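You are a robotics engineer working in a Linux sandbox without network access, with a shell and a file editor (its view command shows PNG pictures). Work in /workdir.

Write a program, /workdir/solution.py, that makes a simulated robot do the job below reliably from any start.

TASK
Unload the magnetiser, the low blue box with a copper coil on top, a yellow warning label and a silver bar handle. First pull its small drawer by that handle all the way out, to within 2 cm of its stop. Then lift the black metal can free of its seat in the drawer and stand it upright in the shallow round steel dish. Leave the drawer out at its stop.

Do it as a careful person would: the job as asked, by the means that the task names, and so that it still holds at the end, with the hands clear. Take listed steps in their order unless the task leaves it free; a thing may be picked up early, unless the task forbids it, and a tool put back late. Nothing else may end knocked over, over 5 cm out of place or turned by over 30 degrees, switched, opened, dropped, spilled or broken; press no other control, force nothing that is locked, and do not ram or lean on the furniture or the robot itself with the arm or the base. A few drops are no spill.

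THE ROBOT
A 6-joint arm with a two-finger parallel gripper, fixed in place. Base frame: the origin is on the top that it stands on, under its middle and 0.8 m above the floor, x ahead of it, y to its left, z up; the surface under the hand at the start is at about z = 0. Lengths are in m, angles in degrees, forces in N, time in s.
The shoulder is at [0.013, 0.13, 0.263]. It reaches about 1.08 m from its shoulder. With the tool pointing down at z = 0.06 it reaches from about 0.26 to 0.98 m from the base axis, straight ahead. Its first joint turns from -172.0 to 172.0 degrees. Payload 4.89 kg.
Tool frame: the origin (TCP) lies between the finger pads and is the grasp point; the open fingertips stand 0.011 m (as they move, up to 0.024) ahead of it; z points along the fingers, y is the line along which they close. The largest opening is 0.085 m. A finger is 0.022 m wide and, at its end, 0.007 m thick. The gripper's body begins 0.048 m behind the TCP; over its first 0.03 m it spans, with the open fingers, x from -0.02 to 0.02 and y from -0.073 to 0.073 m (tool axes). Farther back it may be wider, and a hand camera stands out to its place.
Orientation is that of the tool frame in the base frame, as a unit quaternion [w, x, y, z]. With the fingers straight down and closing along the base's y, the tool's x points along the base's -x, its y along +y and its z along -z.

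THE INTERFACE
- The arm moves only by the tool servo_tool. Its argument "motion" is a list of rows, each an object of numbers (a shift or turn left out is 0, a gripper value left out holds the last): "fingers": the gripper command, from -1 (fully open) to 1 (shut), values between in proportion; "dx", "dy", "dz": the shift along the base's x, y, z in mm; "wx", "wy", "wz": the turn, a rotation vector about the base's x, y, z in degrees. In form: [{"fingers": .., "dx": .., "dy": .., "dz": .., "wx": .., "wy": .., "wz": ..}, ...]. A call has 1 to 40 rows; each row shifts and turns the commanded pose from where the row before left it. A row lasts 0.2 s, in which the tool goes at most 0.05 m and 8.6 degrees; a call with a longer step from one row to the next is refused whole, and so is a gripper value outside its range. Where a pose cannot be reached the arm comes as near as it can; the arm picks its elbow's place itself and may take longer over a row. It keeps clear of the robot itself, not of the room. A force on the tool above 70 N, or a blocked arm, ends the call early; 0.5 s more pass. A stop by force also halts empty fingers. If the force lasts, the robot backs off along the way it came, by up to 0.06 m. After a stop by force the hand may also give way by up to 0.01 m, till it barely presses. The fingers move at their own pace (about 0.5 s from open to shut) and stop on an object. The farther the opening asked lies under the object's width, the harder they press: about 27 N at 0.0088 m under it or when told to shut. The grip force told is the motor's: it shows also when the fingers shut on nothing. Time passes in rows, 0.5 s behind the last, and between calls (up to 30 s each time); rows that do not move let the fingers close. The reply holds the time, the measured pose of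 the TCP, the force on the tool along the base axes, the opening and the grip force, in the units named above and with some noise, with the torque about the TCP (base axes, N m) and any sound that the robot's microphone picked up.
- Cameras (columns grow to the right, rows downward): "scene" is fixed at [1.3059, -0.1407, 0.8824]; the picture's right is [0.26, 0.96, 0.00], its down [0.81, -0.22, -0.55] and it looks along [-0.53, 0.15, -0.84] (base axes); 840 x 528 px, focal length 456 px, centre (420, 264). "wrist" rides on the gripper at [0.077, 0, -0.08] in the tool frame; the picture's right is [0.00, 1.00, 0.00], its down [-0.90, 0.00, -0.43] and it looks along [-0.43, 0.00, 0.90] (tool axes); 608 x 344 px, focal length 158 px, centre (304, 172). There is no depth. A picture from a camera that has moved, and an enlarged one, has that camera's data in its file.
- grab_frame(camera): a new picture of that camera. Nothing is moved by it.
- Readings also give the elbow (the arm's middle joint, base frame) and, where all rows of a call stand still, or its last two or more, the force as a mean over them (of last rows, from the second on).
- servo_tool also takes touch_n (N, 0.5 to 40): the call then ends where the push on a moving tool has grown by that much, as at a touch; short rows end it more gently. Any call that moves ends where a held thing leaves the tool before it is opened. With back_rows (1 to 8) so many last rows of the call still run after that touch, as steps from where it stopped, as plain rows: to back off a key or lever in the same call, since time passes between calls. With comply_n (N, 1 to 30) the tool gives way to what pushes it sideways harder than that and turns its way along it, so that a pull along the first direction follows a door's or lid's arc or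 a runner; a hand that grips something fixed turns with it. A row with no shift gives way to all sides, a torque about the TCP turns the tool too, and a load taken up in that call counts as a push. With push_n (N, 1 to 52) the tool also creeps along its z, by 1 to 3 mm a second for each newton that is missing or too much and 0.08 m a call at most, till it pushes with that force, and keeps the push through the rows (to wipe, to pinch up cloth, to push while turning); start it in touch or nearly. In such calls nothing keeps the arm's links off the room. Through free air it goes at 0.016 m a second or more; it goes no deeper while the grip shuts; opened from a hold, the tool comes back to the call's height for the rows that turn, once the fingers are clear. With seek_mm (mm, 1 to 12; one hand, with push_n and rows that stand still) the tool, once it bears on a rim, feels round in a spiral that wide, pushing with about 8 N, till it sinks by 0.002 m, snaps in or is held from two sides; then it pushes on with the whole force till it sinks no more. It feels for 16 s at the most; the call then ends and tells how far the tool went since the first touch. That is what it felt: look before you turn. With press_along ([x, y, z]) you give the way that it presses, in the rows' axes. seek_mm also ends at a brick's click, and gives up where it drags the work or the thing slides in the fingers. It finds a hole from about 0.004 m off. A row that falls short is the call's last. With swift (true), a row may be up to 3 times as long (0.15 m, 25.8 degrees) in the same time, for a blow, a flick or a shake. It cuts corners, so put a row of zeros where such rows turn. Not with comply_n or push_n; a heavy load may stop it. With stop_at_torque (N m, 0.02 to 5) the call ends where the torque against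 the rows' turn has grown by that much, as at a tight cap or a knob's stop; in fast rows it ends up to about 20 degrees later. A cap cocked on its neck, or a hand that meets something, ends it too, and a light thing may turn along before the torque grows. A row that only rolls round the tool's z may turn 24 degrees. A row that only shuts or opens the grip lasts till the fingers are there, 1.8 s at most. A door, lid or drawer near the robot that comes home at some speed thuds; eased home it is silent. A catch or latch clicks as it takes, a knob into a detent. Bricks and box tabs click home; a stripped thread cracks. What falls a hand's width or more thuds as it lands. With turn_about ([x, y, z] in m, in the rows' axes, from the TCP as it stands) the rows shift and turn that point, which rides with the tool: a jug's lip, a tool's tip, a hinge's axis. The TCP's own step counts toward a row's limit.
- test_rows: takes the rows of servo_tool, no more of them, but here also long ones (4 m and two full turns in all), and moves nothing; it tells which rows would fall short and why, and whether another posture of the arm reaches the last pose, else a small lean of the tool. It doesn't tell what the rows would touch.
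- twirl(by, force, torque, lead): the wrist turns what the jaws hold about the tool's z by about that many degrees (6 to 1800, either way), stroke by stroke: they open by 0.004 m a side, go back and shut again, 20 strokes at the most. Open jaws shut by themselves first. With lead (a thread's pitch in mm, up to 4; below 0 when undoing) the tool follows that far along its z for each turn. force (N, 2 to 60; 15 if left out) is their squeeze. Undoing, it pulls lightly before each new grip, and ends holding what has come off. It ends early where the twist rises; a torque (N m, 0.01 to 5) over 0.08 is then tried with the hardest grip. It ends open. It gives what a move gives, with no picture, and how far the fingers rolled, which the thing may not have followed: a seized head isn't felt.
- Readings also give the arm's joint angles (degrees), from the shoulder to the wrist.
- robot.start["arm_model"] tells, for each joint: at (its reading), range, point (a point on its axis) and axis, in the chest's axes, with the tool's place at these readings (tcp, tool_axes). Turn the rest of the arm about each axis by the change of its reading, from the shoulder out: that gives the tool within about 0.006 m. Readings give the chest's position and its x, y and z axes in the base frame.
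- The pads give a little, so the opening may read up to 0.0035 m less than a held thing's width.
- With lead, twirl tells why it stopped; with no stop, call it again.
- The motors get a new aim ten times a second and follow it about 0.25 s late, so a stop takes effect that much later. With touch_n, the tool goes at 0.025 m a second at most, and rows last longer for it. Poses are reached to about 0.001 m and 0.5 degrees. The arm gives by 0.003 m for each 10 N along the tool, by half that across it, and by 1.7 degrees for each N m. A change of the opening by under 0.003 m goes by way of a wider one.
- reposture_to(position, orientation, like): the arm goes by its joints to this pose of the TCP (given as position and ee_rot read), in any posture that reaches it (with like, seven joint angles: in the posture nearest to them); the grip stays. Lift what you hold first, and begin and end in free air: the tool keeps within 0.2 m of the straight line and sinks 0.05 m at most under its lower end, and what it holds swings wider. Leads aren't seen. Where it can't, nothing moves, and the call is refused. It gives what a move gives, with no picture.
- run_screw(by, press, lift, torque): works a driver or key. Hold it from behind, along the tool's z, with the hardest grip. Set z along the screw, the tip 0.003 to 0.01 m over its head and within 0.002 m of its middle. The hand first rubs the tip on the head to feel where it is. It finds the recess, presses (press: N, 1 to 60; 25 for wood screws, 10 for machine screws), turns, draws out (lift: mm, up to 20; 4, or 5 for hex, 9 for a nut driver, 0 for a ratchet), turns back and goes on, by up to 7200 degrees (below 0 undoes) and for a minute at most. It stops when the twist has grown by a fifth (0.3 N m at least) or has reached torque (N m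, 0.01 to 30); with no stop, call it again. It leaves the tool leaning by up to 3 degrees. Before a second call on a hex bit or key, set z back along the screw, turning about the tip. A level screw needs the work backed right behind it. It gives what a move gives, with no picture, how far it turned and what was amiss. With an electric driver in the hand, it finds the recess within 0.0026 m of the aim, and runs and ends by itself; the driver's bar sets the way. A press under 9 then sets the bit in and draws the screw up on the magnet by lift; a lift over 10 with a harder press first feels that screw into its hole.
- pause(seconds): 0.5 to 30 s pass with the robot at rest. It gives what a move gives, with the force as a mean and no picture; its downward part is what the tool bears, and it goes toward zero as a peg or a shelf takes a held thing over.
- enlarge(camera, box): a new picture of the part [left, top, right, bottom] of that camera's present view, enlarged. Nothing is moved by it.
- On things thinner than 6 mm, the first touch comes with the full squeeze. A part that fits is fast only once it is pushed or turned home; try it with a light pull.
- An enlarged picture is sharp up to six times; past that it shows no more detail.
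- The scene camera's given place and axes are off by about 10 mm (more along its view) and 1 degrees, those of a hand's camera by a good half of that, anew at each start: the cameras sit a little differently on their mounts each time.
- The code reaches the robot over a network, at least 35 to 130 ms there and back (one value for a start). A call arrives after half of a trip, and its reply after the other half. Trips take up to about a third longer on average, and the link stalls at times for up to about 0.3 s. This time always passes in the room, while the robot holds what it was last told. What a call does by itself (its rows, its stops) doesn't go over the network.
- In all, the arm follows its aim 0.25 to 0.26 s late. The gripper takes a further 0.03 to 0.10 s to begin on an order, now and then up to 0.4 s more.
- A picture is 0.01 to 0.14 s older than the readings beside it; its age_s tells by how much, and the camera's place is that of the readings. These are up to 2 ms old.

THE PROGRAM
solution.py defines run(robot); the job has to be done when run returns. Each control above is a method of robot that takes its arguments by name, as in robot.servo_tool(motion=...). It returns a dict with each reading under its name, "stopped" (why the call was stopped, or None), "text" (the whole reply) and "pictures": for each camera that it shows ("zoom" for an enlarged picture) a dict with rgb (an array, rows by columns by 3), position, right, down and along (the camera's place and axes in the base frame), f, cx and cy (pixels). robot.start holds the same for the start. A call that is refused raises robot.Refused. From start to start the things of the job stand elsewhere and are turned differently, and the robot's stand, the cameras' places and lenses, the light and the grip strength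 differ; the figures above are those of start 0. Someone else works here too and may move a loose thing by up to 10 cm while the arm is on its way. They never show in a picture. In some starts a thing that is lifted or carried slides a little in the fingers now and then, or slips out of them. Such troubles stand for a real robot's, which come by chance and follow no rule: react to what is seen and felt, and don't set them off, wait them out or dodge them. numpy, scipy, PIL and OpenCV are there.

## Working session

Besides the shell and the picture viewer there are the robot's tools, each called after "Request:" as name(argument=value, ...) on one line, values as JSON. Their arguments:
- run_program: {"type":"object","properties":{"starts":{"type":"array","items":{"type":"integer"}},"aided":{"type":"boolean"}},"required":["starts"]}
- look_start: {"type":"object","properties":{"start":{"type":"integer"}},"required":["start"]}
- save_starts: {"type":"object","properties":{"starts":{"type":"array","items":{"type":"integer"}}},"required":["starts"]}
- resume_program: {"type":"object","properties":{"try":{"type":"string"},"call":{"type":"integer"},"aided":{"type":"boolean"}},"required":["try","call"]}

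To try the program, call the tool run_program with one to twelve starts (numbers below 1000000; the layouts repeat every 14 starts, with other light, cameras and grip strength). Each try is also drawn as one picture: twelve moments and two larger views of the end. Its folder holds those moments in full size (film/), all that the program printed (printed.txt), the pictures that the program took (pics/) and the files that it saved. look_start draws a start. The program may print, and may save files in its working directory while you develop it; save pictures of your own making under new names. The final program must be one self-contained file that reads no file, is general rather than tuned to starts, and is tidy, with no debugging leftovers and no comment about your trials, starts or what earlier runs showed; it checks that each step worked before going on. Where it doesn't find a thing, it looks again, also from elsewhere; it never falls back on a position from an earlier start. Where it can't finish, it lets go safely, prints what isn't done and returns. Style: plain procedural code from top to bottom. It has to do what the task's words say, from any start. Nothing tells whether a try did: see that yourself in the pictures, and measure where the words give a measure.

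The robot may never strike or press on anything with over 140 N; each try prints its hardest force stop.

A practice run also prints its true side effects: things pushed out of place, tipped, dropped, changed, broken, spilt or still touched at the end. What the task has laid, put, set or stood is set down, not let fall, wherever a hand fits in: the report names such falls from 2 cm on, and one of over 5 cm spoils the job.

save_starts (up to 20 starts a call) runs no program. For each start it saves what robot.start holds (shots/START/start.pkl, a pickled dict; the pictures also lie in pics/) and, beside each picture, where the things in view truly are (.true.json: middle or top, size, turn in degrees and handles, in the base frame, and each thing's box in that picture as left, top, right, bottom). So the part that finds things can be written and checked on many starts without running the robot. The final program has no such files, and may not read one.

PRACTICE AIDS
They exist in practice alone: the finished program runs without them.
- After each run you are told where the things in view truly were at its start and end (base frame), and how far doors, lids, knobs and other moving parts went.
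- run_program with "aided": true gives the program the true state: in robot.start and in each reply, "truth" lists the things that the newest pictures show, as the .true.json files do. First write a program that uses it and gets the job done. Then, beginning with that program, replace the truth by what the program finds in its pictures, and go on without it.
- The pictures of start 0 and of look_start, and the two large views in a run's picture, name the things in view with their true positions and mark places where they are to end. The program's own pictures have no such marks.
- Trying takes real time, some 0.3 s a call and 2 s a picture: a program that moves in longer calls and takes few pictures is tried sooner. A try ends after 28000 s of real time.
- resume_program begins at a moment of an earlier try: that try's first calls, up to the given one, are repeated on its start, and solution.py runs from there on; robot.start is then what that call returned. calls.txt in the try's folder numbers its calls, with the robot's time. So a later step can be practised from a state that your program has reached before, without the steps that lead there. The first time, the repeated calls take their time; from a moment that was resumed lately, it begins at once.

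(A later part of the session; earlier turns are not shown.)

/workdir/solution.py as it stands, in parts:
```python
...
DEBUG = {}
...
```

```bash
cd /workdir && cat src/d_find.py
```

```text
# ---------------------------------------------------------------- finding the can and the dish

def view(job, target=None, reach=0.0):
    """A corrected camera with maps of lightness and tint, blank where the hand and its load are."""
    cam = camera_of(look(job, target, reach), job.mount)
    pose = tool_pose(job)
    hidden = np.zeros(cam["rgb"].shape[:2], np.uint8)
    parts = [box_corners(box) for box in finger_boxes(job.reading["grip_width"])]
    for part in parts + ([] if job.held is None else [can_points(*job.held)]):
        pixels = np.clip(project(cam, pose[:3] + rotation_of(pose).apply(part)), -3e4, 3e4).astype(np.int32)
        cv2.fillConvexPoly(hidden, cv2.convexHull(pixels), 1)
    smooth = channels(cv2.GaussianBlur(cam["rgb"] / job.grey, (0, 0), 0.8))
    r, g, b = np.log(np.where(hidden, np.nan, smooth) + 12.0)
    return dict(cam, light=np.maximum(np.maximum(r, g), b), green=g - (r + b) / 2, warm=r - b)


def spots_in_view(job, cam, height, spacing):
    """A grid of points at a height over the bench before the machines, as far as the camera sees them."""
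    spots = from_machine(job, list(product(np.arange(-0.6, 0.7, spacing), np.arange(-0.5, 0.03, spacing), [height])))
    return spots[np.isfinite(sample(cam["light"], project(cam, spots)))]


def outline_mean(values, pixels):
    """Mean along outlines, weighted by their length in the picture; hidden stretches count as 0."""
    weights = np.linalg.norm(np.gradient(pixels, axis=-2), axis=-1) + 1e-9
    axes = tuple(range(1, values.ndim))
    return (np.nan_to_num(values) * weights).sum(axis=axes) / weights.sum(axis=axes)


def can_outline(cam, middles, axes, grow):
    """Pixels along the two ends and the two sides of the silhouette of cans enlarged by `grow`."""
    radius, half = CAN_RADIUS + grow, CAN_HEIGHT / 2 + grow
    to_camera = cam["place"] - middles
    above = (to_camera * axes).sum(axis=1, keepdims=True)
    aside = np.linalg.norm(to_camera - above * axes, axis=1, keepdims=True) + 1e-9
    front = (to_camera - above * axes) / aside
    side = np.cross(axes, front)
    tangent = np.arccos(np.minimum(CAN_RADIUS / aside, 1.0))
    t = np.linspace(-1, 1, 14)[None]
    ends = [np.where(end * above > CAN_HEIGHT / 2, np.pi + t * (np.pi - tangent), t * tangent) for end in (-1, 1)]
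    angle = np.stack(ends + [tangent + 0 * t, -tangent + 0 * t], axis=1)[..., None]
    level = np.stack([0 * t - 1, 0 * t + 1, t, t], axis=1)[..., None]
    middles, axes, front, side = (v[:, None, None] for v in (middles, axes, front, side))
    return project(cam, middles + half * level * axes + radius * (np.cos(angle) * front + np.sin(angle) * side))


def can_score(cams, cans, gap):
    """Near 1 where the pictures are black just inside a can's outline and lighter just outside."""
    total = 0.0
    for cam in cams:
        inner, outer = (can_outline(cam, cans[:, :3], can_axes(cans), grow) for grow in (-gap, gap))
        light, green, warm = (sample(cam[name], inner) for name in ("light", "green", "warm"))
        lighter = sample(cam["light"], outer) - light
        tint = np.hypot(sample(cam["green"], outer), sample(cam["warm"], outer)) - np.hypot(green, warm)
        black = np.clip((np.log(115.0) - light) / 0.4, 0, 1) * np.clip((0.4 - np.hypot(green, warm)) / 0.2, 0, 1)
        total = total + outline_mean(np.tanh(lighter / 0.7 + tint / 0.25) * black, inner)
    return total / len(cams)


def dish_outline(cam, dishes, grow):
    """Pixels along the rims of dishes enlarged by `grow`."""
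    ring = np.array([toward(angle) for angle in range(0, 360, 5)])
    return project(cam, dishes[:, None] + (DISH_RADIUS + grow) * ring)


def dish_score(cams, dishes, gap):
    """Near 1 where the pictures are grey just inside a dish's rim and green just outside."""
    total = 0.0
    for cam in cams:
        inner, outer = (dish_outline(cam, dishes, grow) for grow in (-gap, gap))
        inside, outside = sample(cam["green"], inner), sample(cam["green"], outer)
        grey = np.clip((0.12 - np.abs(inside)) / 0.06, 0, 1)
        total = total + outline_mean(np.tanh((outside - inside) / 0.08) * grey, inner)
    return total / len(cams)


def best_fit(score, cams, guesses, steps):
    """The best of the guesses, refined on ever finer grids (a step of 0 keeps a value), and its score."""
    if len(guesses) == 0:
        return None, 0.0
    grid = np.stack(np.meshgrid(*[np.arange(-2, 3) * s if s else [0.0] for s in steps]), -1).reshape(-1, len(steps))
    best = guesses[np.argmax(score(cams, guesses, 0.007))]
    for scale, gap in ((1.0, 0.005), (0.5, 0.003), (0.25, 0.002), (0.125, 0.0015)):
        tries = best + grid * scale
        best = tries[np.argmax(score(cams, tries, gap))]
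    return best, score(cams, best[None], 0.003)[0]


def dish_in_view(job, guess=None):
    """The middle of the dish's rim as seen from where the hand is, or None."""
    cam = view(job)
    spots = spots_in_view(job, cam, DISH_HEIGHT, 0.008)
    if guess is not None:
        spots = spots[np.linalg.norm(spots - guess, axis=1) < 0.16]
    dish, score = best_fit(dish_score, [cam], spots, (0.004, 0.004, 0))
    if score < 0.25:
        return None
    cam = view(job, dish, 0.11)
    dish, score = best_fit(dish_score, [cam], dish[None], (0.004, 0.004, 0))
    note('dish', dish, score)
    if score < 0.42:
        return None
    if job.held is None and job.can is None:
        pixels = project(cam, dish + box_surface(((-0.04, 0.04), (-0.04, 0.04), (0.0, 0.0)), 0.005))
        steel = np.array([np.nanmedian(sample(channel, pixels)) for channel in channels(cam["rgb"])])
        job.grey = np.clip(np.nan_to_num(steel / steel.mean(), nan=1.0), 0.8, 1.2)
    return dish


def dish_moved(job):
    """Whether what the hand and the can leave in view of the dish's rim shows that it has been moved."""
    cam = view(job, job.dish, 0.11)
    inner, outer = (dish_outline(cam, job.dish[None], grow) for grow in (-0.003, 0.003))
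    in_view = outline_mean(np.isfinite(sample(cam["light"], inner) + sample(cam["light"], outer)) * 1.0, inner)[0]
    dish, score = best_fit(dish_score, [cam], job.dish[None], (0.004, 0.004, 0))
    note('unmoved', dish, score, in_view)
    return in_view > 0.2 and (score < 0.4 * in_view or np.linalg.norm(dish - job.dish) > 0.01)


def bench_lookouts(job):
    """Poses from which the hand camera sees the bench in front of the machines."""
    return [np.append(from_machine(job, [x, y, 0.30]), [job.yaw + heading, lean, 0.0])
            for x, y, heading, lean in ((0.21, -0.17, 0, 10), (0.31, -0.15, 0, 20), (0.10, -0.28, 20, 10),
                                        (-0.08, -0.22, 0, 0), (0.25, -0.30, 60, 15), (0.05, -0.12, -90, 0))]


def locate_dish(job):
    for pose in bench_lookouts(job):
        dish = dish_in_view(job) if travel(job, pose) else None
        if dish is not None:
            job.dish = dish
            return
    raise NotDone("the steel dish was not found")


def ground_under(job, points):
    """Height of what a thing would rest on at these places: bench, plinth, tray or dish."""
    local = to_machine(job, points)
    height = np.zeros(len(points))
    for (x, y, z, _), out in ((PLINTH, 0.0), (TRAY, job.out)):
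        over = (x[0] < local[:, 0]) & (local[:, 0] < x[1]) & (y[0] < local[:, 1] + out) & (local[:, 1] + out < y[1])
        height[over] = z[1]
    height[np.linalg.norm((points - job.dish)[:, :2], axis=1) < DISH_RADIUS - 0.02] = DISH_FLOOR
    return job.origin[2] + height


def resting_cans(job, places, heading, tilt):
    """Cans that stand (tilt 0) or lie (tilt 90) at the places."""
    height = ground_under(job, places) + (CAN_RADIUS if tilt else CAN_HEIGHT / 2)
    return np.column_stack([places[:, :2], height, np.tile([heading, tilt], (len(places), 1))])


def can_in_view(job, cam):
    """The standing or lying can that best explains one picture, and its score."""
    spots = spots_in_view(job, cam, 0.05, 0.007)
    darkest = ndimage.minimum_filter(np.nan_to_num(cam["light"], nan=9.0), 9)
    fits = []
    for tilt, headings, turn in ((0, [0], 0), (90, range(0, 180, 15), 5)):
        cans = resting_cans(job, spots, 0, tilt)
        free = distance_to(machine_solids(job), to_machine(job, cans[:, :3])) > CAN_RADIUS - 0.01
        cans = cans[free & (sample(darkest, project(cam, cans[:, :3])) < np.log(80.0))]
        guesses = np.vstack([cans + [0, 0, 0, heading, 0] for heading in headings])
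        fits.append(best_fit(can_score, [cam], guesses, (0.004, 0.004, 0, turn, 0)))
    return max(fits, key=lambda fit: fit[1])


def can_in_views(job, cams, guess):
    """The can near a guess that best explains all pictures: standing, lying flat or, least likely, propped up."""
    around = guess[:3] + list(product(np.arange(-0.04, 0.041, 0.005), np.arange(-0.04, 0.041, 0.005), [0.0]))
    sight = (guess[:3] - cams[0]["place"]) / np.linalg.norm(guess[:3] - cams[0]["place"])
    flat = np.vstack([resting_cans(job, around, heading, 90) for heading in range(0, 180, 15)])
    propped = np.array([np.append(guess[:3] + far * sight, [heading, tilt]) for far, heading, tilt
                        in product(np.arange(-0.06, 0.061, 0.006), range(0, 360, 15), (20, 35, 50, 65, 80))])
    fits = [best_fit(can_score, cams, resting_cans(job, around, 0, 0), (0.003, 0.003, 0, 0, 0)),
            best_fit(can_score, cams, flat, (0.003, 0.003, 0, 5, 0))]
    fits.append(best_fit(can_score, cams, np.vstack([propped, fits[1][0]]), (0.004, 0.004, 0.004, 5, 5)))
    note('views', *fits, cams=cams)
    walls = np.array([can_points(can[:3], can_axes(can[None])[0]) for can, _ in fits])
    at_rest = np.abs(distance_to(solids_now(job), to_machine(job, walls)).min(axis=1)) < (0.008, 0.005, 0.008)
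    doubts = np.where(at_rest, (0.0, 0.04, 0.08 if fits[2][0][4] > 25 else 1.0), (0.1, 0.14, 1.0))
    return fits[np.argmax([score for _, score in fits] - doubts)]


def can_lookouts(job, place):
    """Poses from which the hand camera sees a place aslant from above."""
    ground = np.append(place[:2], job.origin[2])
    return [np.append(ground + height * UP - back * toward(job.yaw + heading), [job.yaw + heading, lean, 0.0])
            for height, heading, lean, back in ((0.25, 0, 20, 0.04), (0.20, 8, 35, 0.09), (0.22, 70, 0, -0.02),
                                                (0.24, 45, 25, 0.06), (0.27, -10, 20, 0.14))]


def locate_can(job, place):
    """Look for the can, first near a place, then all over the bench, and check each find from other sides.
    The search goes on until a find is beyond doubt or the best one has been made twice."""
    job.can, best, best_score = None, None, 0.42
    for number, pose in enumerate(can_lookouts(job, place)[:3] + bench_lookouts(job)):
        if not travel(job, pose):
            continue
        cams = [view(job, place, 0.16) if number == 0 else view(job)]
        can, score = can_in_view(job, cams[0])
        note('can1', can, score, cams=cams)
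        if score < 0.3:
            continue
        for other in can_lookouts(job, can):
            new_side = np.linalg.norm(other[:3] - pose[:3]) > 0.08 or np.abs(other[3:] - pose[3:]).max() > 10
            if len(cams) < 3 and new_side and travel(job, other):
                cams.append(view(job, can[:3], 0.09))
        can, score = can_in_views(job, cams, can)
        note('can2', can, score, len(cams))
        again = best is not None and np.linalg.norm((can - best)[:3]) < 0.006
        if len(cams) > 1 and score > best_score:
            best, best_score = can, score
        if again or best_score > 0.6:
            break
    if best is None:
        raise NotDone("the can was not found")
    job.can = best


def view_of_rim(job, rim, axis, around):
    """A close view of the rim of a toppled can, edge on and `around` degrees from above. None if out of reach."""
    outward = Rot.from_rotvec(around * axis, degrees=True).apply(UP - axis[2] * axis)
    outward /= np.linalg.norm(outward)
    headings = sorted(HEADINGS[::4], key=lambda heading: abs(heading - tool_pose(job)[3]))
    for distance, heading, lean in product((0.15, 0.19, 0.23), headings, (0, 20)):
        pose = np.array([0.0, 0.0, 0.0, heading, lean, 0.0])
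        cam = camera_at(job, pose)
        pose[:3] = rim + distance * outward - 0.01 * axis - cam["place"]
        room = clearance(job, pose[None], hand_points(OPENING), solids_now(job) + can_solids(job, job.can))[0]
        if room > 0.012 and -outward @ cam["axes"][:, 2] > 0.75 and travel(job, pose):
            return view(job, rim, 0.02)
    return None


def chamfer_score(cam, rim, axis):
    """How clearly a rim that is seen edge on shows the two edges of a chamfer instead of one."""
    front = np.cross(axis, np.cross(cam["place"] - rim, axis))
    angles = np.radians(np.arange(-44, 45, 2.0))
    ring = rim + Rot.from_rotvec(np.outer(angles, axis)).apply(CAN_RADIUS * front / np.linalg.norm(front))
    skews = np.outer(np.arange(-0.002, 0.002, 0.0001), np.sin(angles))
    offsets = skews[..., None] + np.arange(-0.006, 0.006, CHAMFER / 8)
    pixels = project(cam, ring[:, None] + offsets[..., None] * axis)
    strips = np.array([sample(colour, pixels) for colour in np.log(channels(cam["rgb"]) + 12.0)])
    steps = np.linalg.norm(ndimage.gaussian_filter(strips, (0, 0, 1, 1), order=(0, 0, 0, 1)), axis=0)
    edges = np.sqrt(np.nan_to_num(steps)).mean(axis=1)
    return (np.minimum(edges[:, :-8], edges[:, 8:]) - edges[:, 4:-4]).max()


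def find_top(job):
    """Tell the top of a toppled can from its foot: only the top has a chamfered rim."""
    axis, evidence = can_axes(job.can[None])[0], 0.0
    for around in (0, 30, -30):
        for end in (1, -1):
            rim = job.can[:3] + end * CAN_HEIGHT / 2 * axis
            cam = view_of_rim(job, rim, end * axis, end * around)
            if cam is not None:
                evidence += end * (chamfer_score(cam, rim, end * axis) - 0.07)
            note('rim', around, end, job.can, evidence, cams=[] if cam is None else [cam])
        if abs(evidence) > 0.08:
            break
    if evidence < 0:
        job.can = job.can + [0, 0, 0, 0, 180]
```

```bash
cd /workdir && cat src/e_job.py src/z_debug.py; cat dev/s.sh
```

```text
# ---------------------------------------------------------------- the drawer

def holds_bar(job):
    return 0.005 < job.reading["grip_width"] < 0.016


def pull_to_stop(job):
    """With the bar in hand, pull until the drawer stops and try the stop with a firmer pull."""
    outward = from_machine(job, [0.0, -1.0, 0.0]) - job.origin
    start = tool_pose(job)
    if move(job, [shifted(start, 0.26 * outward)], 0.005, touch=12):
        return False
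    for _ in range(4):
        before = tool_pose(job)
        stopped = not move(job, [shifted(before, 0.06 * outward)], 0.003, touch=16)
        if not holds_bar(job):
            return False
        if stopped and (tool_pose(job) - before)[:3] @ outward < 0.003:
            return True
    return False


def open_drawer(job):
    for _ in range(3):
        grasp = backed(np.append(from_machine(job, BAR, job.out), [job.yaw, 0, 35]), 0.002)
        set_fingers(job, 0.028)
        if not travel(job, backed(grasp, 0.06)):
            raise NotDone("there is no clear way to the drawer's handle")
        at_stop = False
        if move(job, [grasp], 0.005, touch=8):
            set_fingers(job, 0.0)
            at_stop = holds_bar(job) and pull_to_stop(job)
            pulled = job.out + to_machine(job, grasp[:3])[1] - to_machine(job, tool_pose(job)[:3])[1]
            job.out = pulled if holds_bar(job) else job.out
            set_fingers(job, 0.028)
        move(job, [backed(tool_pose(job), 0.07)], 0.02)
        seen = measure_drawer(job)
        note('drawer', at_stop, job.out, seen)
        if at_stop and abs(seen - job.out) < 0.006 and seen > 0.05:
            return
        job.out = seen
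    raise NotDone("the drawer is not out at its stop")


# ---------------------------------------------------------------- choosing how to hold the can

def room_to_enter(job, poses, width):
    """Per pose, the room on the better way in (along the tool or from above), and where it begins."""
    points, solids = hand_points(width), solids_now(job)
    room = np.tile(clearance(job, poses, points, solids), (2, 1))
    entries = np.array([backed(poses, 0.07), shifted(poses, 0.07 * UP)])
    for way, part in product(range(2), (0.25, 0.5, 0.75, 1.0)):
        open_yet = room[way] > -0.003
        if open_yet.any():
            between = (poses + part * (entries[way] - poses))[open_yet]
            room[way, open_yet] = np.minimum(room[way, open_yet], clearance(job, between, points, solids))
    return room.max(axis=0), entries[room.argmax(axis=0), np.arange(len(poses))]


def hand_options(job, cans, holds, width):
    """The ways to have the fingers across one of the cans with one of the holds. A hold is the tool's
    lean against the can, its depth under the can's top and how far it stays short of the can's axis."""
    rows = np.array([np.concatenate([can, hold, [turn]]) for can, hold, turn in product(cans, holds, HEADINGS)])
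    cans, holds = rows[:, :5], rows[:, 5:8]
    on_can = np.column_stack([np.zeros((len(rows), 3)), rows[:, 8], holds[:, 0], np.zeros(len(rows))])
    rotations = Rot.from_euler("ZY", cans[:, 3:], degrees=True) * rotation_of(on_can)
    places = cans[:, :3] + (CAN_HEIGHT / 2 - holds[:, 1:2]) * can_axes(cans) - holds[:, 2:] * rotations.apply(UP)
    x, y, z = rotations.as_matrix().transpose(2, 1, 0)
    keep = (z[2] < -0.25) & (np.abs(y[2]) < 0.6) & (np.abs(np.degrees(np.arctan2(-x[1], -x[0]))) < 173)
    if not keep.any():
        return None
    poses = pose_of(places[keep], rotations[keep])
    room, entries = room_to_enter(job, poses, width)
    return SimpleNamespace(cans=cans[keep], holds=holds[keep], poses=poses, entries=entries, room=room)


def places_in_dish(job):
    """The can standing in the middle of the dish, or a little toward the robot."""
    inward = np.append((job.arm.shoulder - job.dish)[:2], 0.0)
    return resting_cans(job, job.dish + np.outer([0.0, 0.007, 0.013], inward / np.linalg.norm(inward)), 0, 0)


def places_on_bench(job):
    """The can standing free on the bench before the control box, where the hand can take a new hold."""
    spots = from_machine(job, list(product((0.21, 0.25, 0.29, 0.33), (-0.11, -0.15, -0.075), [0.0])))
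    free = np.linalg.norm((spots - job.dish)[:, :2], axis=1) > DISH_RADIUS + CAN_RADIUS + 0.025
    return resting_cans(job, spots[free][:3], 0, 0)


def release_options(job, places, hold):
    """The ways to put the can in one of the places with that hold, each with its merit; None if there is none."""
    options = hand_options(job, places, [hold], CAN_OPENING) if len(places) else None
    if options is None:
        return None
    above = clearance(job, shifted(options.poses, HOVER * UP), hand_points(2 * CAN_RADIUS), solids_now(job))
    room = np.minimum(options.room, above)
    off_first = np.minimum(np.linalg.norm((options.cans - places[0])[:, :2], axis=1), 0.02)
    options.merit = np.where(room > 0.006, np.minimum(room, 0.015) - 0.25 * off_first, -np.inf)
    return options


def best_grasp(job, grasps, places, least_room):
    """The index of the roomiest grasp near the can's middle that can put it in one of the places, or None."""
    lean, depth, short = grasps.holds.T
    own = 1.5 * np.minimum(grasps.room, 0.014) - 0.5 * (np.abs(depth - CAN_HEIGHT / 2) + short) - 4e-5 * np.abs(lean)
    own[grasps.room < least_room] = -np.inf
    best, best_merit = None, -np.inf
    while own.max() + 0.015 > best_merit:
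        alike = np.flatnonzero((grasps.holds == grasps.holds[own.argmax()]).all(axis=1))
        releases = release_options(job, places, grasps.holds[alike[0]])
        if releases is not None:
            headings = grasps.poses[alike, 3, None]
            turning = np.abs(headings - releases.poses[:, 3]) + np.abs(headings - tool_pose(job)[3]) / 4
            total = (own[alike, None] + releases.merit - 2e-5 * turning).max(axis=1)
            if total.max() > best_merit:
                best, best_merit = alike[total.argmax()], total.max()
        own[alike] = -np.inf
    return best


def places_to_lie(job):
    """A toppled can lying free on the bench or in the dish, turned so that one grasp can then stand it up."""
    spots = from_machine(job, list(product((0.25, 0.21, 0.29, 0.33, 0.37), (-0.11, -0.15, -0.075), [0.0])))
    free = np.linalg.norm((spots - job.dish)[:, :2], axis=1) > DISH_RADIUS + CAN_HEIGHT / 2 + 0.02
    cans = np.vstack([resting_cans(job, spots[free], job.yaw + 180, 90)]
                     + [resting_cans(job, job.dish[None], job.yaw + heading, 90) for heading in (180, 225, 270)])
    holds = list(product((-75, -60, -45, 45, 60, 75), [0.030], [0.0]))
    options = [hand_options(job, [can], holds, CAN_OPENING) for can in cans]
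    return cans[[any(best_grasp(job, grasps, goal(job), 0.008) is not None
                     for goal in (places_in_dish, places_on_bench)) for grasps in options]]


def choose_grasp(job):
    """A grasp that brings the can into the dish or, failing that, to a place for a better one. None without room."""
    to_stand, to_lie = [places_in_dish, places_on_bench], []
    holds = list(product(range(-50, 51, 5), (0.030, 0.022), [0.0]))
    if job.can[4] > 0:
        to_lie = [places_to_lie]
        holds = list(product(range(-90, 91, 5), (0.030, 0.022), (0.0, 0.007)))
        holds += list(product((-105, -90, -75, 75, 90, 105), (0.0425, 0.06), (0.0, 0.007)))
    for goals, width, least_rooms in ((to_stand, CAN_OPENING, (0.007, 0.004)), (to_stand, NARROW_OPENING, [0.002]),
                                      (to_lie, CAN_OPENING, [0.004]), (to_stand + to_lie, NARROW_OPENING, [-0.002])):
        grasps = hand_options(job, [job.can], holds, width)
        for goal, least_room in product(goals, least_rooms):
            best = best_grasp(job, grasps, goal(job), least_room)
            if best is not None:
                note('grasp', goal.__name__, grasps.poses[best], grasps.room[best], grasps.holds[best], width, job.can[4])
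                return SimpleNamespace(pose=grasps.poses[best], entry=grasps.entries[best], hold=grasps.holds[best],
                                       width=width, goals=to_stand + to_lie)
    return None


def choose_release(job, goals, hold):
    """The best release for the first of the goals that the held can can be brought to."""
    for goal in goals:
        options = release_options(job, goal(job), hold)
        if options is None:
            continue
        merit = options.merit - 2e-5 * np.abs(options.poses[:, 3] - tool_pose(job)[3])
        for best in np.argsort(-merit)[:min(np.isfinite(merit).sum(), 8)]:
            hover = shifted(options.poses[best], HOVER * UP)
            route = route_to(job, hover)
            if route is not None:
                note('release', goal.__name__, options.poses[best], route[2, :3])
                return SimpleNamespace(pose=options.poses[best], way_out=options.entries[best], hover=hover,
                                       can=options.cans[best], route=route)
    raise NotDone("there is no place within reach for the can")


# ---------------------------------------------------------------- moving the can

def holds_can(job):
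    return abs(job.reading["grip_width"] - 2 * CAN_RADIUS) < 0.009


def in_dish(job, can):
    return np.linalg.norm((can[:3] - job.dish)[:2]) < 0.036


def lift_clear(job):
    """Lift the can off its seat, then on upward by the way with the most room."""
    off_seat = shifted(tool_pose(job), 0.012 * UP)
    points = np.vstack([hand_points(2 * CAN_RADIUS), can_points(*job.held)])
    ways = []
    for aside in ([0, 0, 0], [0, -0.012, 0], [0, 0.012, 0], [0.015, 0, 0], [-0.015, 0, 0]):
        clear = shifted(off_seat, from_machine(job, aside) - job.origin)
        ways.append([off_seat, clear, shifted(clear, 0.04 * UP)])
        ways.append([off_seat, clear, shifted(backed(clear, 0.03), 0.02 * UP)])
    rooms = [clearance(job, along_path(way, 0.008, 5), points, solids_now(job)) for way in ways]
    merits = [room.min() + 0.5 * min(room[-1], 0.02) - 1e-4 * k for k, room in enumerate(rooms)]
    move(job, ways[np.argmax(merits)], 0.005, touch=15)


def mean_push(job):
    """The upward force on the tool at rest."""
    job.reading = job.robot.pause(seconds=0.5)
    return job.reading["mean force"][2]


def pick_can(job, grasp):
    """Take the can and lift it. False if it was not where it had been seen or does not hang in the fingers."""
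    set_fingers(job, grasp.width)
    if not travel(job, grasp.entry):
        return False
    cam = view(job, job.can[:3], 0.12)
    there = can_score([cam], job.can[None], 0.004)[0]
    can, score = can_in_view(job, cam)
    note('recheck', there, can, score)
    if score > there + 0.2 and np.linalg.norm((can - job.can)[:2]) > 0.008:
        return False
    empty = mean_push(job)
    reached = move(job, [grasp.pose], 0.004, touch=6)
    if reached:
        set_fingers(job, 0.0)
    note('grip', reached, job.reading['grip_width'], tool_pose(job) - grasp.pose)
    if not (reached and holds_can(job)):
        set_fingers(job, grasp.width)
        move(job, [grasp.entry], 0.01)
        return False
    to_tool = rotation_of(grasp.pose).inv()
    job.held = to_tool.apply(job.can[:3] - grasp.pose[:3]), to_tool.apply(can_axes(job.can[None])[0])
    job.can = None
    lift_clear(job)
    note('lifted', job.reading['stopped'], job.reading['grip_width'], job.reading.get('mean force'), empty)
    return mean_push(job) < empty - 2.0 and holds_can(job)


def relocate_dish(job, hover):
    """With the can in hand, look round for the dish from above where it was. False if it is not seen."""
    for shift, turn in ((0.0, 0), (0.04, 0), (0.0, 60), (0.0, -60), (-0.06, 0), (0.0, 120), (0.0, -120), (0.09, 0)):
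        pose = hover + np.append(shift * toward(hover[3]) + abs(shift) / 2 * UP, [turn, 0.0, 0.0])
        dish = dish_in_view(job, job.dish) if travel(job, pose) else None
        if dish is not None:
            job.dish = dish
            return True
        if not holds_can(job):
            break
    return False


def lower_until_borne(job, lowest):
    """Lower the can until what lies under it bears its weight. False if nothing does."""
    hanging = mean_push(job)
    for _ in range(5):
        touched = not move(job, [lowest], 0.004, touch=3.5)
        if touched:
            move(job, [shifted(tool_pose(job), -0.0012 * UP)])
        borne = mean_push(job) > hanging + 2.0
        note('setdown', touched, borne, hanging, job.reading['mean force'], tool_pose(job)[2] - lowest[2])
        if borne or not touched or not holds_can(job):
            break
    return borne and holds_can(job)


def set_down(job, release, check_dish):
    """Lower the can, let go and draw the hand back. False if nothing took it over or the dish seems gone."""
    if check_dish and dish_moved(job):
        return False
    if not lower_until_borne(job, shifted(release.pose, -0.015 * UP)) or (check_dish and dish_moved(job)):
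        move(job, [release.hover], 0.015)
        return False
    set_fingers(job, CAN_OPENING)
    job.held, job.can = None, release.can
    move(job, [tool_pose(job) + release.way_out - release.pose], 0.015)
    return True


def carry_can(job, grasp):
    """Bring the held can to the dish, or to a place for a new hold. False if it leaves the fingers."""
    goals, dish_unsure = grasp.goals, True
    for _ in range(5):
        release, dish = choose_release(job, goals, grasp.hold), job.dish
        check_dish = dish_unsure and in_dish(job, release.can)
        arrived = move(job, release.route, CARRY_STEP)
        if arrived and set_down(job, release, check_dish):
            return True
        if arrived and check_dish and holds_can(job):
            goals = goals if relocate_dish(job, release.hover) else [places_on_bench] + goals
            dish_unsure = np.linalg.norm(job.dish - dish) > 0.006
        if not holds_can(job):
            return False
    raise NotDone("the can could not be set down")


def let_go(job):
    """Put down what is left between the fingers, rise clear of it and open the hand."""
    pose = tool_pose(job)
    if job.reading["grip_width"] > CAN_RADIUS:
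        lower_until_borne(job, np.concatenate([pose[:2], job.origin[2:], pose[3:]]))
    if job.reading["grip_width"] > CAN_RADIUS:
        set_fingers(job, CAN_OPENING)
    job.held = None
    travel(job, shifted(pose, 0.05 * UP))
    set_fingers(job, CAN_OPENING)


def after_slip(job):
    """The hold is lost: let the can come to rest. Returns the place at which to look for it first."""
    pose = tool_pose(job)
    note('SLIP', pose, job.reading['stopped'], job.reading['grip_width'])
    let_go(job)
    job.reading = job.robot.pause(seconds=2.0)
    return np.append(pose[:2], job.origin[2] + 0.05)


def unload_can(job):
    """Look, pick and place until the can, set down by the hand, is seen standing in the dish."""
    place, set_by_hand = from_machine(job, SEAT + UP * CAN_HEIGHT / 2, job.out), False
    for _ in range(12):
        locate_dish(job)
        locate_can(job, place)
        if set_by_hand and job.can[4] == 0 and in_dish(job, job.can):
            return
        if job.can[4] > 45:
            find_top(job)
        grasp = choose_grasp(job)
        set_by_hand = grasp is not None and pick_can(job, grasp) and carry_can(job, grasp)
        place = job.can[:3] if job.held is None else after_slip(job)
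    raise NotDone("the can does not stand in the dish")


def stand_clear(job):
    """Put down whatever is still held and take the open hand up out of the way."""
    if job.held is not None:
        let_go(job)
    if job.origin is not None:
        travel(job, np.append(from_machine(job, [0.05, -0.25, 0.33]), [job.yaw, 0, 0]))
    set_fingers(job, OPENING)


def run(robot):
    job = SimpleNamespace(robot=robot, reading=robot.start, arm=arm_measures(robot.start), mount=np.zeros(6),
                          grey=np.ones(3), origin=None, yaw=0.0, out=0.0, dish=None, can=None, held=None)
    job.first_pose = tool_pose(job)
    watch(job)
    try:
        locate_magnetiser(job)
        open_drawer(job)
        unload_can(job)
        seen = measure_drawer(job)
        note('drawer', job.out, seen)
        if seen < job.out - 0.005:
            job.out = seen
            open_drawer(job)
        print("Done: the drawer is out at its stop and the can stands in the dish.")
    except (NotDone, robot.Refused) as reason:
        print(f"Not done: {reason}.")
    stand_clear(job)
DEBUG = {}
def watch(job):
    import os, json
    DEBUG['job'] = job; DEBUG['f'] = open('notes.txt', 'w'); DEBUG['n'] = 0
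    if os.path.exists('/workdir/dev/drop.json'):
        job.robot = Dropper(job, json.load(open('/workdir/dev/drop.json')))
    if os.path.exists('/workdir/dev/shift.json'):
        real = globals()['locate_dish']
        def fake(job, done=[]):
            real(job)
            if not done:
                done.append(1)
                rng = np.random.default_rng(int(job.dish[0] * 1e4))
                for _ in range(1000):
                    d = job.dish + rng.uniform(0.03, 0.1) * toward(rng.uniform(0, 360))
                    if 0.83 < d[0] < 1.1 and -0.06 < d[1] < 0.045: break
                note('FAKE', job.dish, d); job.dish = d
        globals()['locate_dish'] = fake
class Dropper:
    def __init__(self, job, cfg):
        self.job, self.real, self.cfg, self.left = job, job.robot, cfg, 1
        self.rng = np.random.default_rng(int(abs(job.reading['position'][0] * 1e4 + job.reading['joint angles'][1] * 1e3)) + cfg['seed'])
    def __getattr__(self, k):
        return getattr(self.real, k)
    def servo_tool(self, motion, **kw):
        far = np.cumsum([np.hypot(r.get('dx', 0), r.get('dy', 0)) for r in motion])
        if self.left and self.job.held is not None and not kw and far[-1] > 60:
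            self.left = 0
            k = int(np.searchsorted(far, far[-1] * self.rng.uniform(*self.cfg['range'])))
            rows = [dict(r) for r in motion[:k + 1]] + [{'fingers': -0.7}, {}]
            self.real.servo_tool(motion=rows)
            r = self.real.servo_tool(motion=[{'fingers': 1.0}, {}])
            r['stopped'] = 'dev drop'
            return r
        return self.real.servo_tool(motion=motion, **kw)
def note(*a, cams=None):
    import pickle
    job = DEBUG['job']
    np.set_printoptions(precision=4, suppress=True, linewidth=200, legacy='1.25')
    t = [(x['centre'], x.get('tilt'), x.get('yaw', x.get('turn'))) for x in job.reading.get('truth', []) if x['name'] == 'magnet can']
    print(job.reading['time_s'], *[np.round(x, 4) if isinstance(x, (float, np.floating)) else x for x in a], t or '', file=DEBUG['f'], flush=True)
    if cams is not None:
        DEBUG['n'] += 1
        keep = {k: getattr(job, k) for k in ('mount', 'origin', 'yaw', 'out', 'grey', 'dish', 'reading')}
        keep['reading'] = {k: v for k, v in keep['reading'].items() if k != 'pictures'}
        pickle.dump((keep, a, [{k: (v.astype(np.float16) if k in ('light', 'green', 'warm') else v) for k, v in c.items()} for c in cams]), open('cams_%02d_%s.pkl' % (DEBUG['n'], a[0]), 'wb'))
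#!/bin/bash
# one line per run
for d in "$@"; do echo -n "$(basename $d): "; python3 - $d/notes.txt <<'P'
import sys,re
o=[]
for l in open(sys.argv[1]):
    l=re.sub(r'\[\(.*','',l); w=l.replace('[',' ').replace(']',' ').split()
    if len(w)<2: continue
    k=w[1]
    if k=='grip': o.append('G%s'%(w[3] if w[2]=='True' else 'stop'))
    elif k=='lifted': o.append('L(%s)'%('stop' if 'stopped' in l else w[3]))
    elif k=='SLIP': o.append('SLIP(%s)'%' '.join(w[2:5]))
    elif k=='setdown': o.append('D(%s%s %.0f)'%(w[2][0],w[3][0],1000*(float(w[-1])-0.015)))
    elif k=='dish': o.append('d%.2f'%float(w[-1]))
    elif k=='can2': o.append('c%.2f%s'%(float(w[-2]),'' if float(w[6])==0 else '/t'+w[6]))
    elif k=='unmoved': o.append('u%.2f'%(float(w[-2])/max(float(w[-1]),.01)))
    elif k=='recheck': o.append('r%.2f'%float(w[2]))
    elif k=='grasp': o.append('%s(%.0f,%s)'%(w[2][7:],1000*float(w[9]),w[10]))
    elif k=='drawer': o.append('W%s'%w[-1])
    elif k=='route' and w[-1]=='None': o.append('-')
print(' '.join(o))
P
done
```

```bash
cd /workdir && bash dev/s.sh runs/021_* ; rm -f dev/drop.json dev/shift.json
cat > dev/final.sh <<'E'
cd /workdir
cat src/a_head.py src/b_geo.py src/b_move.py src/c_cam.py src/d_find.py src/e_job.py | grep -v -E '^\s*(note\(|watch\(job\))' > solution.py
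python3 - <<'P'
import ast
s=open('solution.py').read().rstrip('\n')+'\n'
open('solution.py','w').write(s)
ast.parse(s)
print(len(s.splitlines()),'lines; longest',max(map(len,s.splitlines())))
for i,l in enumerate(s.splitlines(),1):
    if len(l)>120: print(i,len(l))
P
python3 -m pyflakes solution.py; python3 -m pycodestyle --max-line-length=120 solution.py
grep -n -E 'note|watch|open\(|truth|DEBUG|pickle' solution.py
E
bash dev/final.sh
```

```text
021_start132: W0.17 d0.85 c0.74 in_dish(16,-35.) r0.82 G0.0618 L(0.0618) SLIP(0.9724 0.0198 0.1675) d0.98 c0.74/t90. in_dish(14,-70.) r0.73 G0.0616 L(0.0616) u0.00 D(TT -2) u1.31 d0.88 - c0.75 W0.1696
021_start140: W0.1695 d0.82 c0.79 in_dish(7,-50.) r0.96 G0.0618 L(0.0618) SLIP(0.9588 0.0415 0.1848) d0.90 - c0.72 in_dish(14,35.) r-0.03 d0.98 c0.73 in_dish(14,35.) r0.89 G0.0613 L(0.0613) u0.91 D(TT -0) u0.73 d0.84 - - - - c0.79 W0.1701
021_start141: W0.1697 d0.68 c0.76 in_dish(22,-15.) r0.95 G0.0595 L(0.0595) SLIP(0.7568 0.068 0.1841) d0.75 c0.61 in_dish(17,10.) r0.64 G0.0609 L(0.0609) u0.72 D(TT 2) u0.68 d0.69 - c0.72 W0.1699
021_start142: W0.1702 d0.98 c0.76 in_dish(16,-5.) r0.63 G0.0591 L(0.0591) SLIP(0.8061 0.0328 0.1846) d0.97 c0.73 in_dish(19,0.) r0.79 G0.0612 L(0.0612) u0.99 D(TF 0) D(TT 0) u1.01 d0.98 - c0.78 W0.1701
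021_start143: W0.1699 d0.88 c0.80 in_dish(17,-15.) r0.97 G0.0598 L(0.0598) SLIP(0.7655 0.0625 0.1843) d0.96 c0.79 in_dish(17,-15.) r0.96 G0.0614 L(0.0614) u0.97 D(TT 1) u0.84 d0.86 - c0.76 W0.1691
021_start144: W0.1697 d0.97 c0.77 in_dish(14,0.) r0.85 G0.0611 L(0.0611) SLIP(0.8064 0.0402 0.1862) d0.89 c0.60 in_dish(15,0.) r0.73 G0.0615 L(0.0606) u0.99 D(TT 29) u1.00 d0.96 c0.72 W0.1695
021_start145: W0.1702 d0.90 c0.78 in_dish(18,-30.) r0.98 G0.0611 L(0.0603) SLIP(0.7394 0.071 0.1845) d0.97 c0.70/t90. in_dish(4,65.) r0.76 G0.0602 L(0.0602) u0.70 D(TT 1) u-0.03 d0.37 - - d0.82 D(TT 1) d0.85 - c0.77 W0.1698
021_start146: W0.1699 d0.84 c0.74 in_dish(16,-35.) r0.92 G0.0614 L(0.0614) SLIP(0.7756 0.0624 0.1858) d0.97 c0.79/t90. in_dish(13,60.) r0.84 G0.0615 L(0.0615) u0.74 D(TF 76) D(TT 0) u0.17 d0.29 - d0.51 D(TT 1) d0.83 - - c0.76 W0.1323 W0.17
1106 lines; longest 120
python3.13: No module named pyflakes
python3.13: No module named pycodestyle
```

```bash
cd /workdir && cat > dev/unused.py <<'E'
import ast
t=ast.parse(open('solution.py').read())
loads={n.id for n in ast.walk(t) if isinstance(n,ast.Name) and isinstance(n.ctx,ast.Load)}
import builtins
top=set()
for n in t.body:
    if isinstance(n,(ast.FunctionDef,ast.ClassDef)): top.add(n.name)
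    elif isinstance(n,ast.Assign):
        top|={m.id for x in n.targets for m in ast.walk(x) if isinstance(m,ast.Name)}
    elif isinstance(n,(ast.Import,ast.ImportFrom)):
        top|={(a.asname or a.name) for a in n.names}
print('unused top',top-loads)
for f in t.body:
    if isinstance(f,ast.FunctionDef):
        st={n.id for n in ast.walk(f) if isinstance(n,ast.Name) and isinstance(n.ctx,ast.Store)}|{a.arg for n in ast.walk(f) if isinstance(n,ast.arguments) for a in n.args}|{n.name for n in ast.walk(f) if isinstance(n,(ast.FunctionDef,ast.ExceptHandler)) and n is not f}
        ld={n.id for n in ast.walk(f) if isinstance(n,ast.Name) and isinstance(n.ctx,ast.Load)}
        u=st-ld-{'_',None}
        if u: print(f.name,'unused',u)
        m=ld-st-top-set(dir(builtins))
        if m: print(f.name,'undefined',m)
E
python3 dev/unused.py; md5sum solution.py; tail -22 solution.py; ls dev/*.json
```

```text
unused top {'run'}
65eac909f6ef78064544d6a4b3489243  solution.py
        let_go(job)
    if job.origin is not None:
        travel(job, np.append(from_machine(job, [0.05, -0.25, 0.33]), [job.yaw, 0, 0]))
    set_fingers(job, OPENING)


def run(robot):
    job = SimpleNamespace(robot=robot, reading=robot.start, arm=arm_measures(robot.start), mount=np.zeros(6),
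                          grey=np.ones(3), origin=None, yaw=0.0, out=0.0, dish=None, can=None, held=None)
    job.first_pose = tool_pose(job)
    try:
        locate_magnetiser(job)
        open_drawer(job)
        unload_can(job)
        seen = measure_drawer(job)
        if seen < job.out - 0.005:
            job.out = seen
            open_drawer(job)
        print("Done: the drawer is out at its stop and the can stands in the dish.")
    except (NotDone, robot.Refused) as reason:
        print(f"Not done: {reason}.")
    stand_clear(job)ls: cannot access 'dev/*.json': No such file or directory
```

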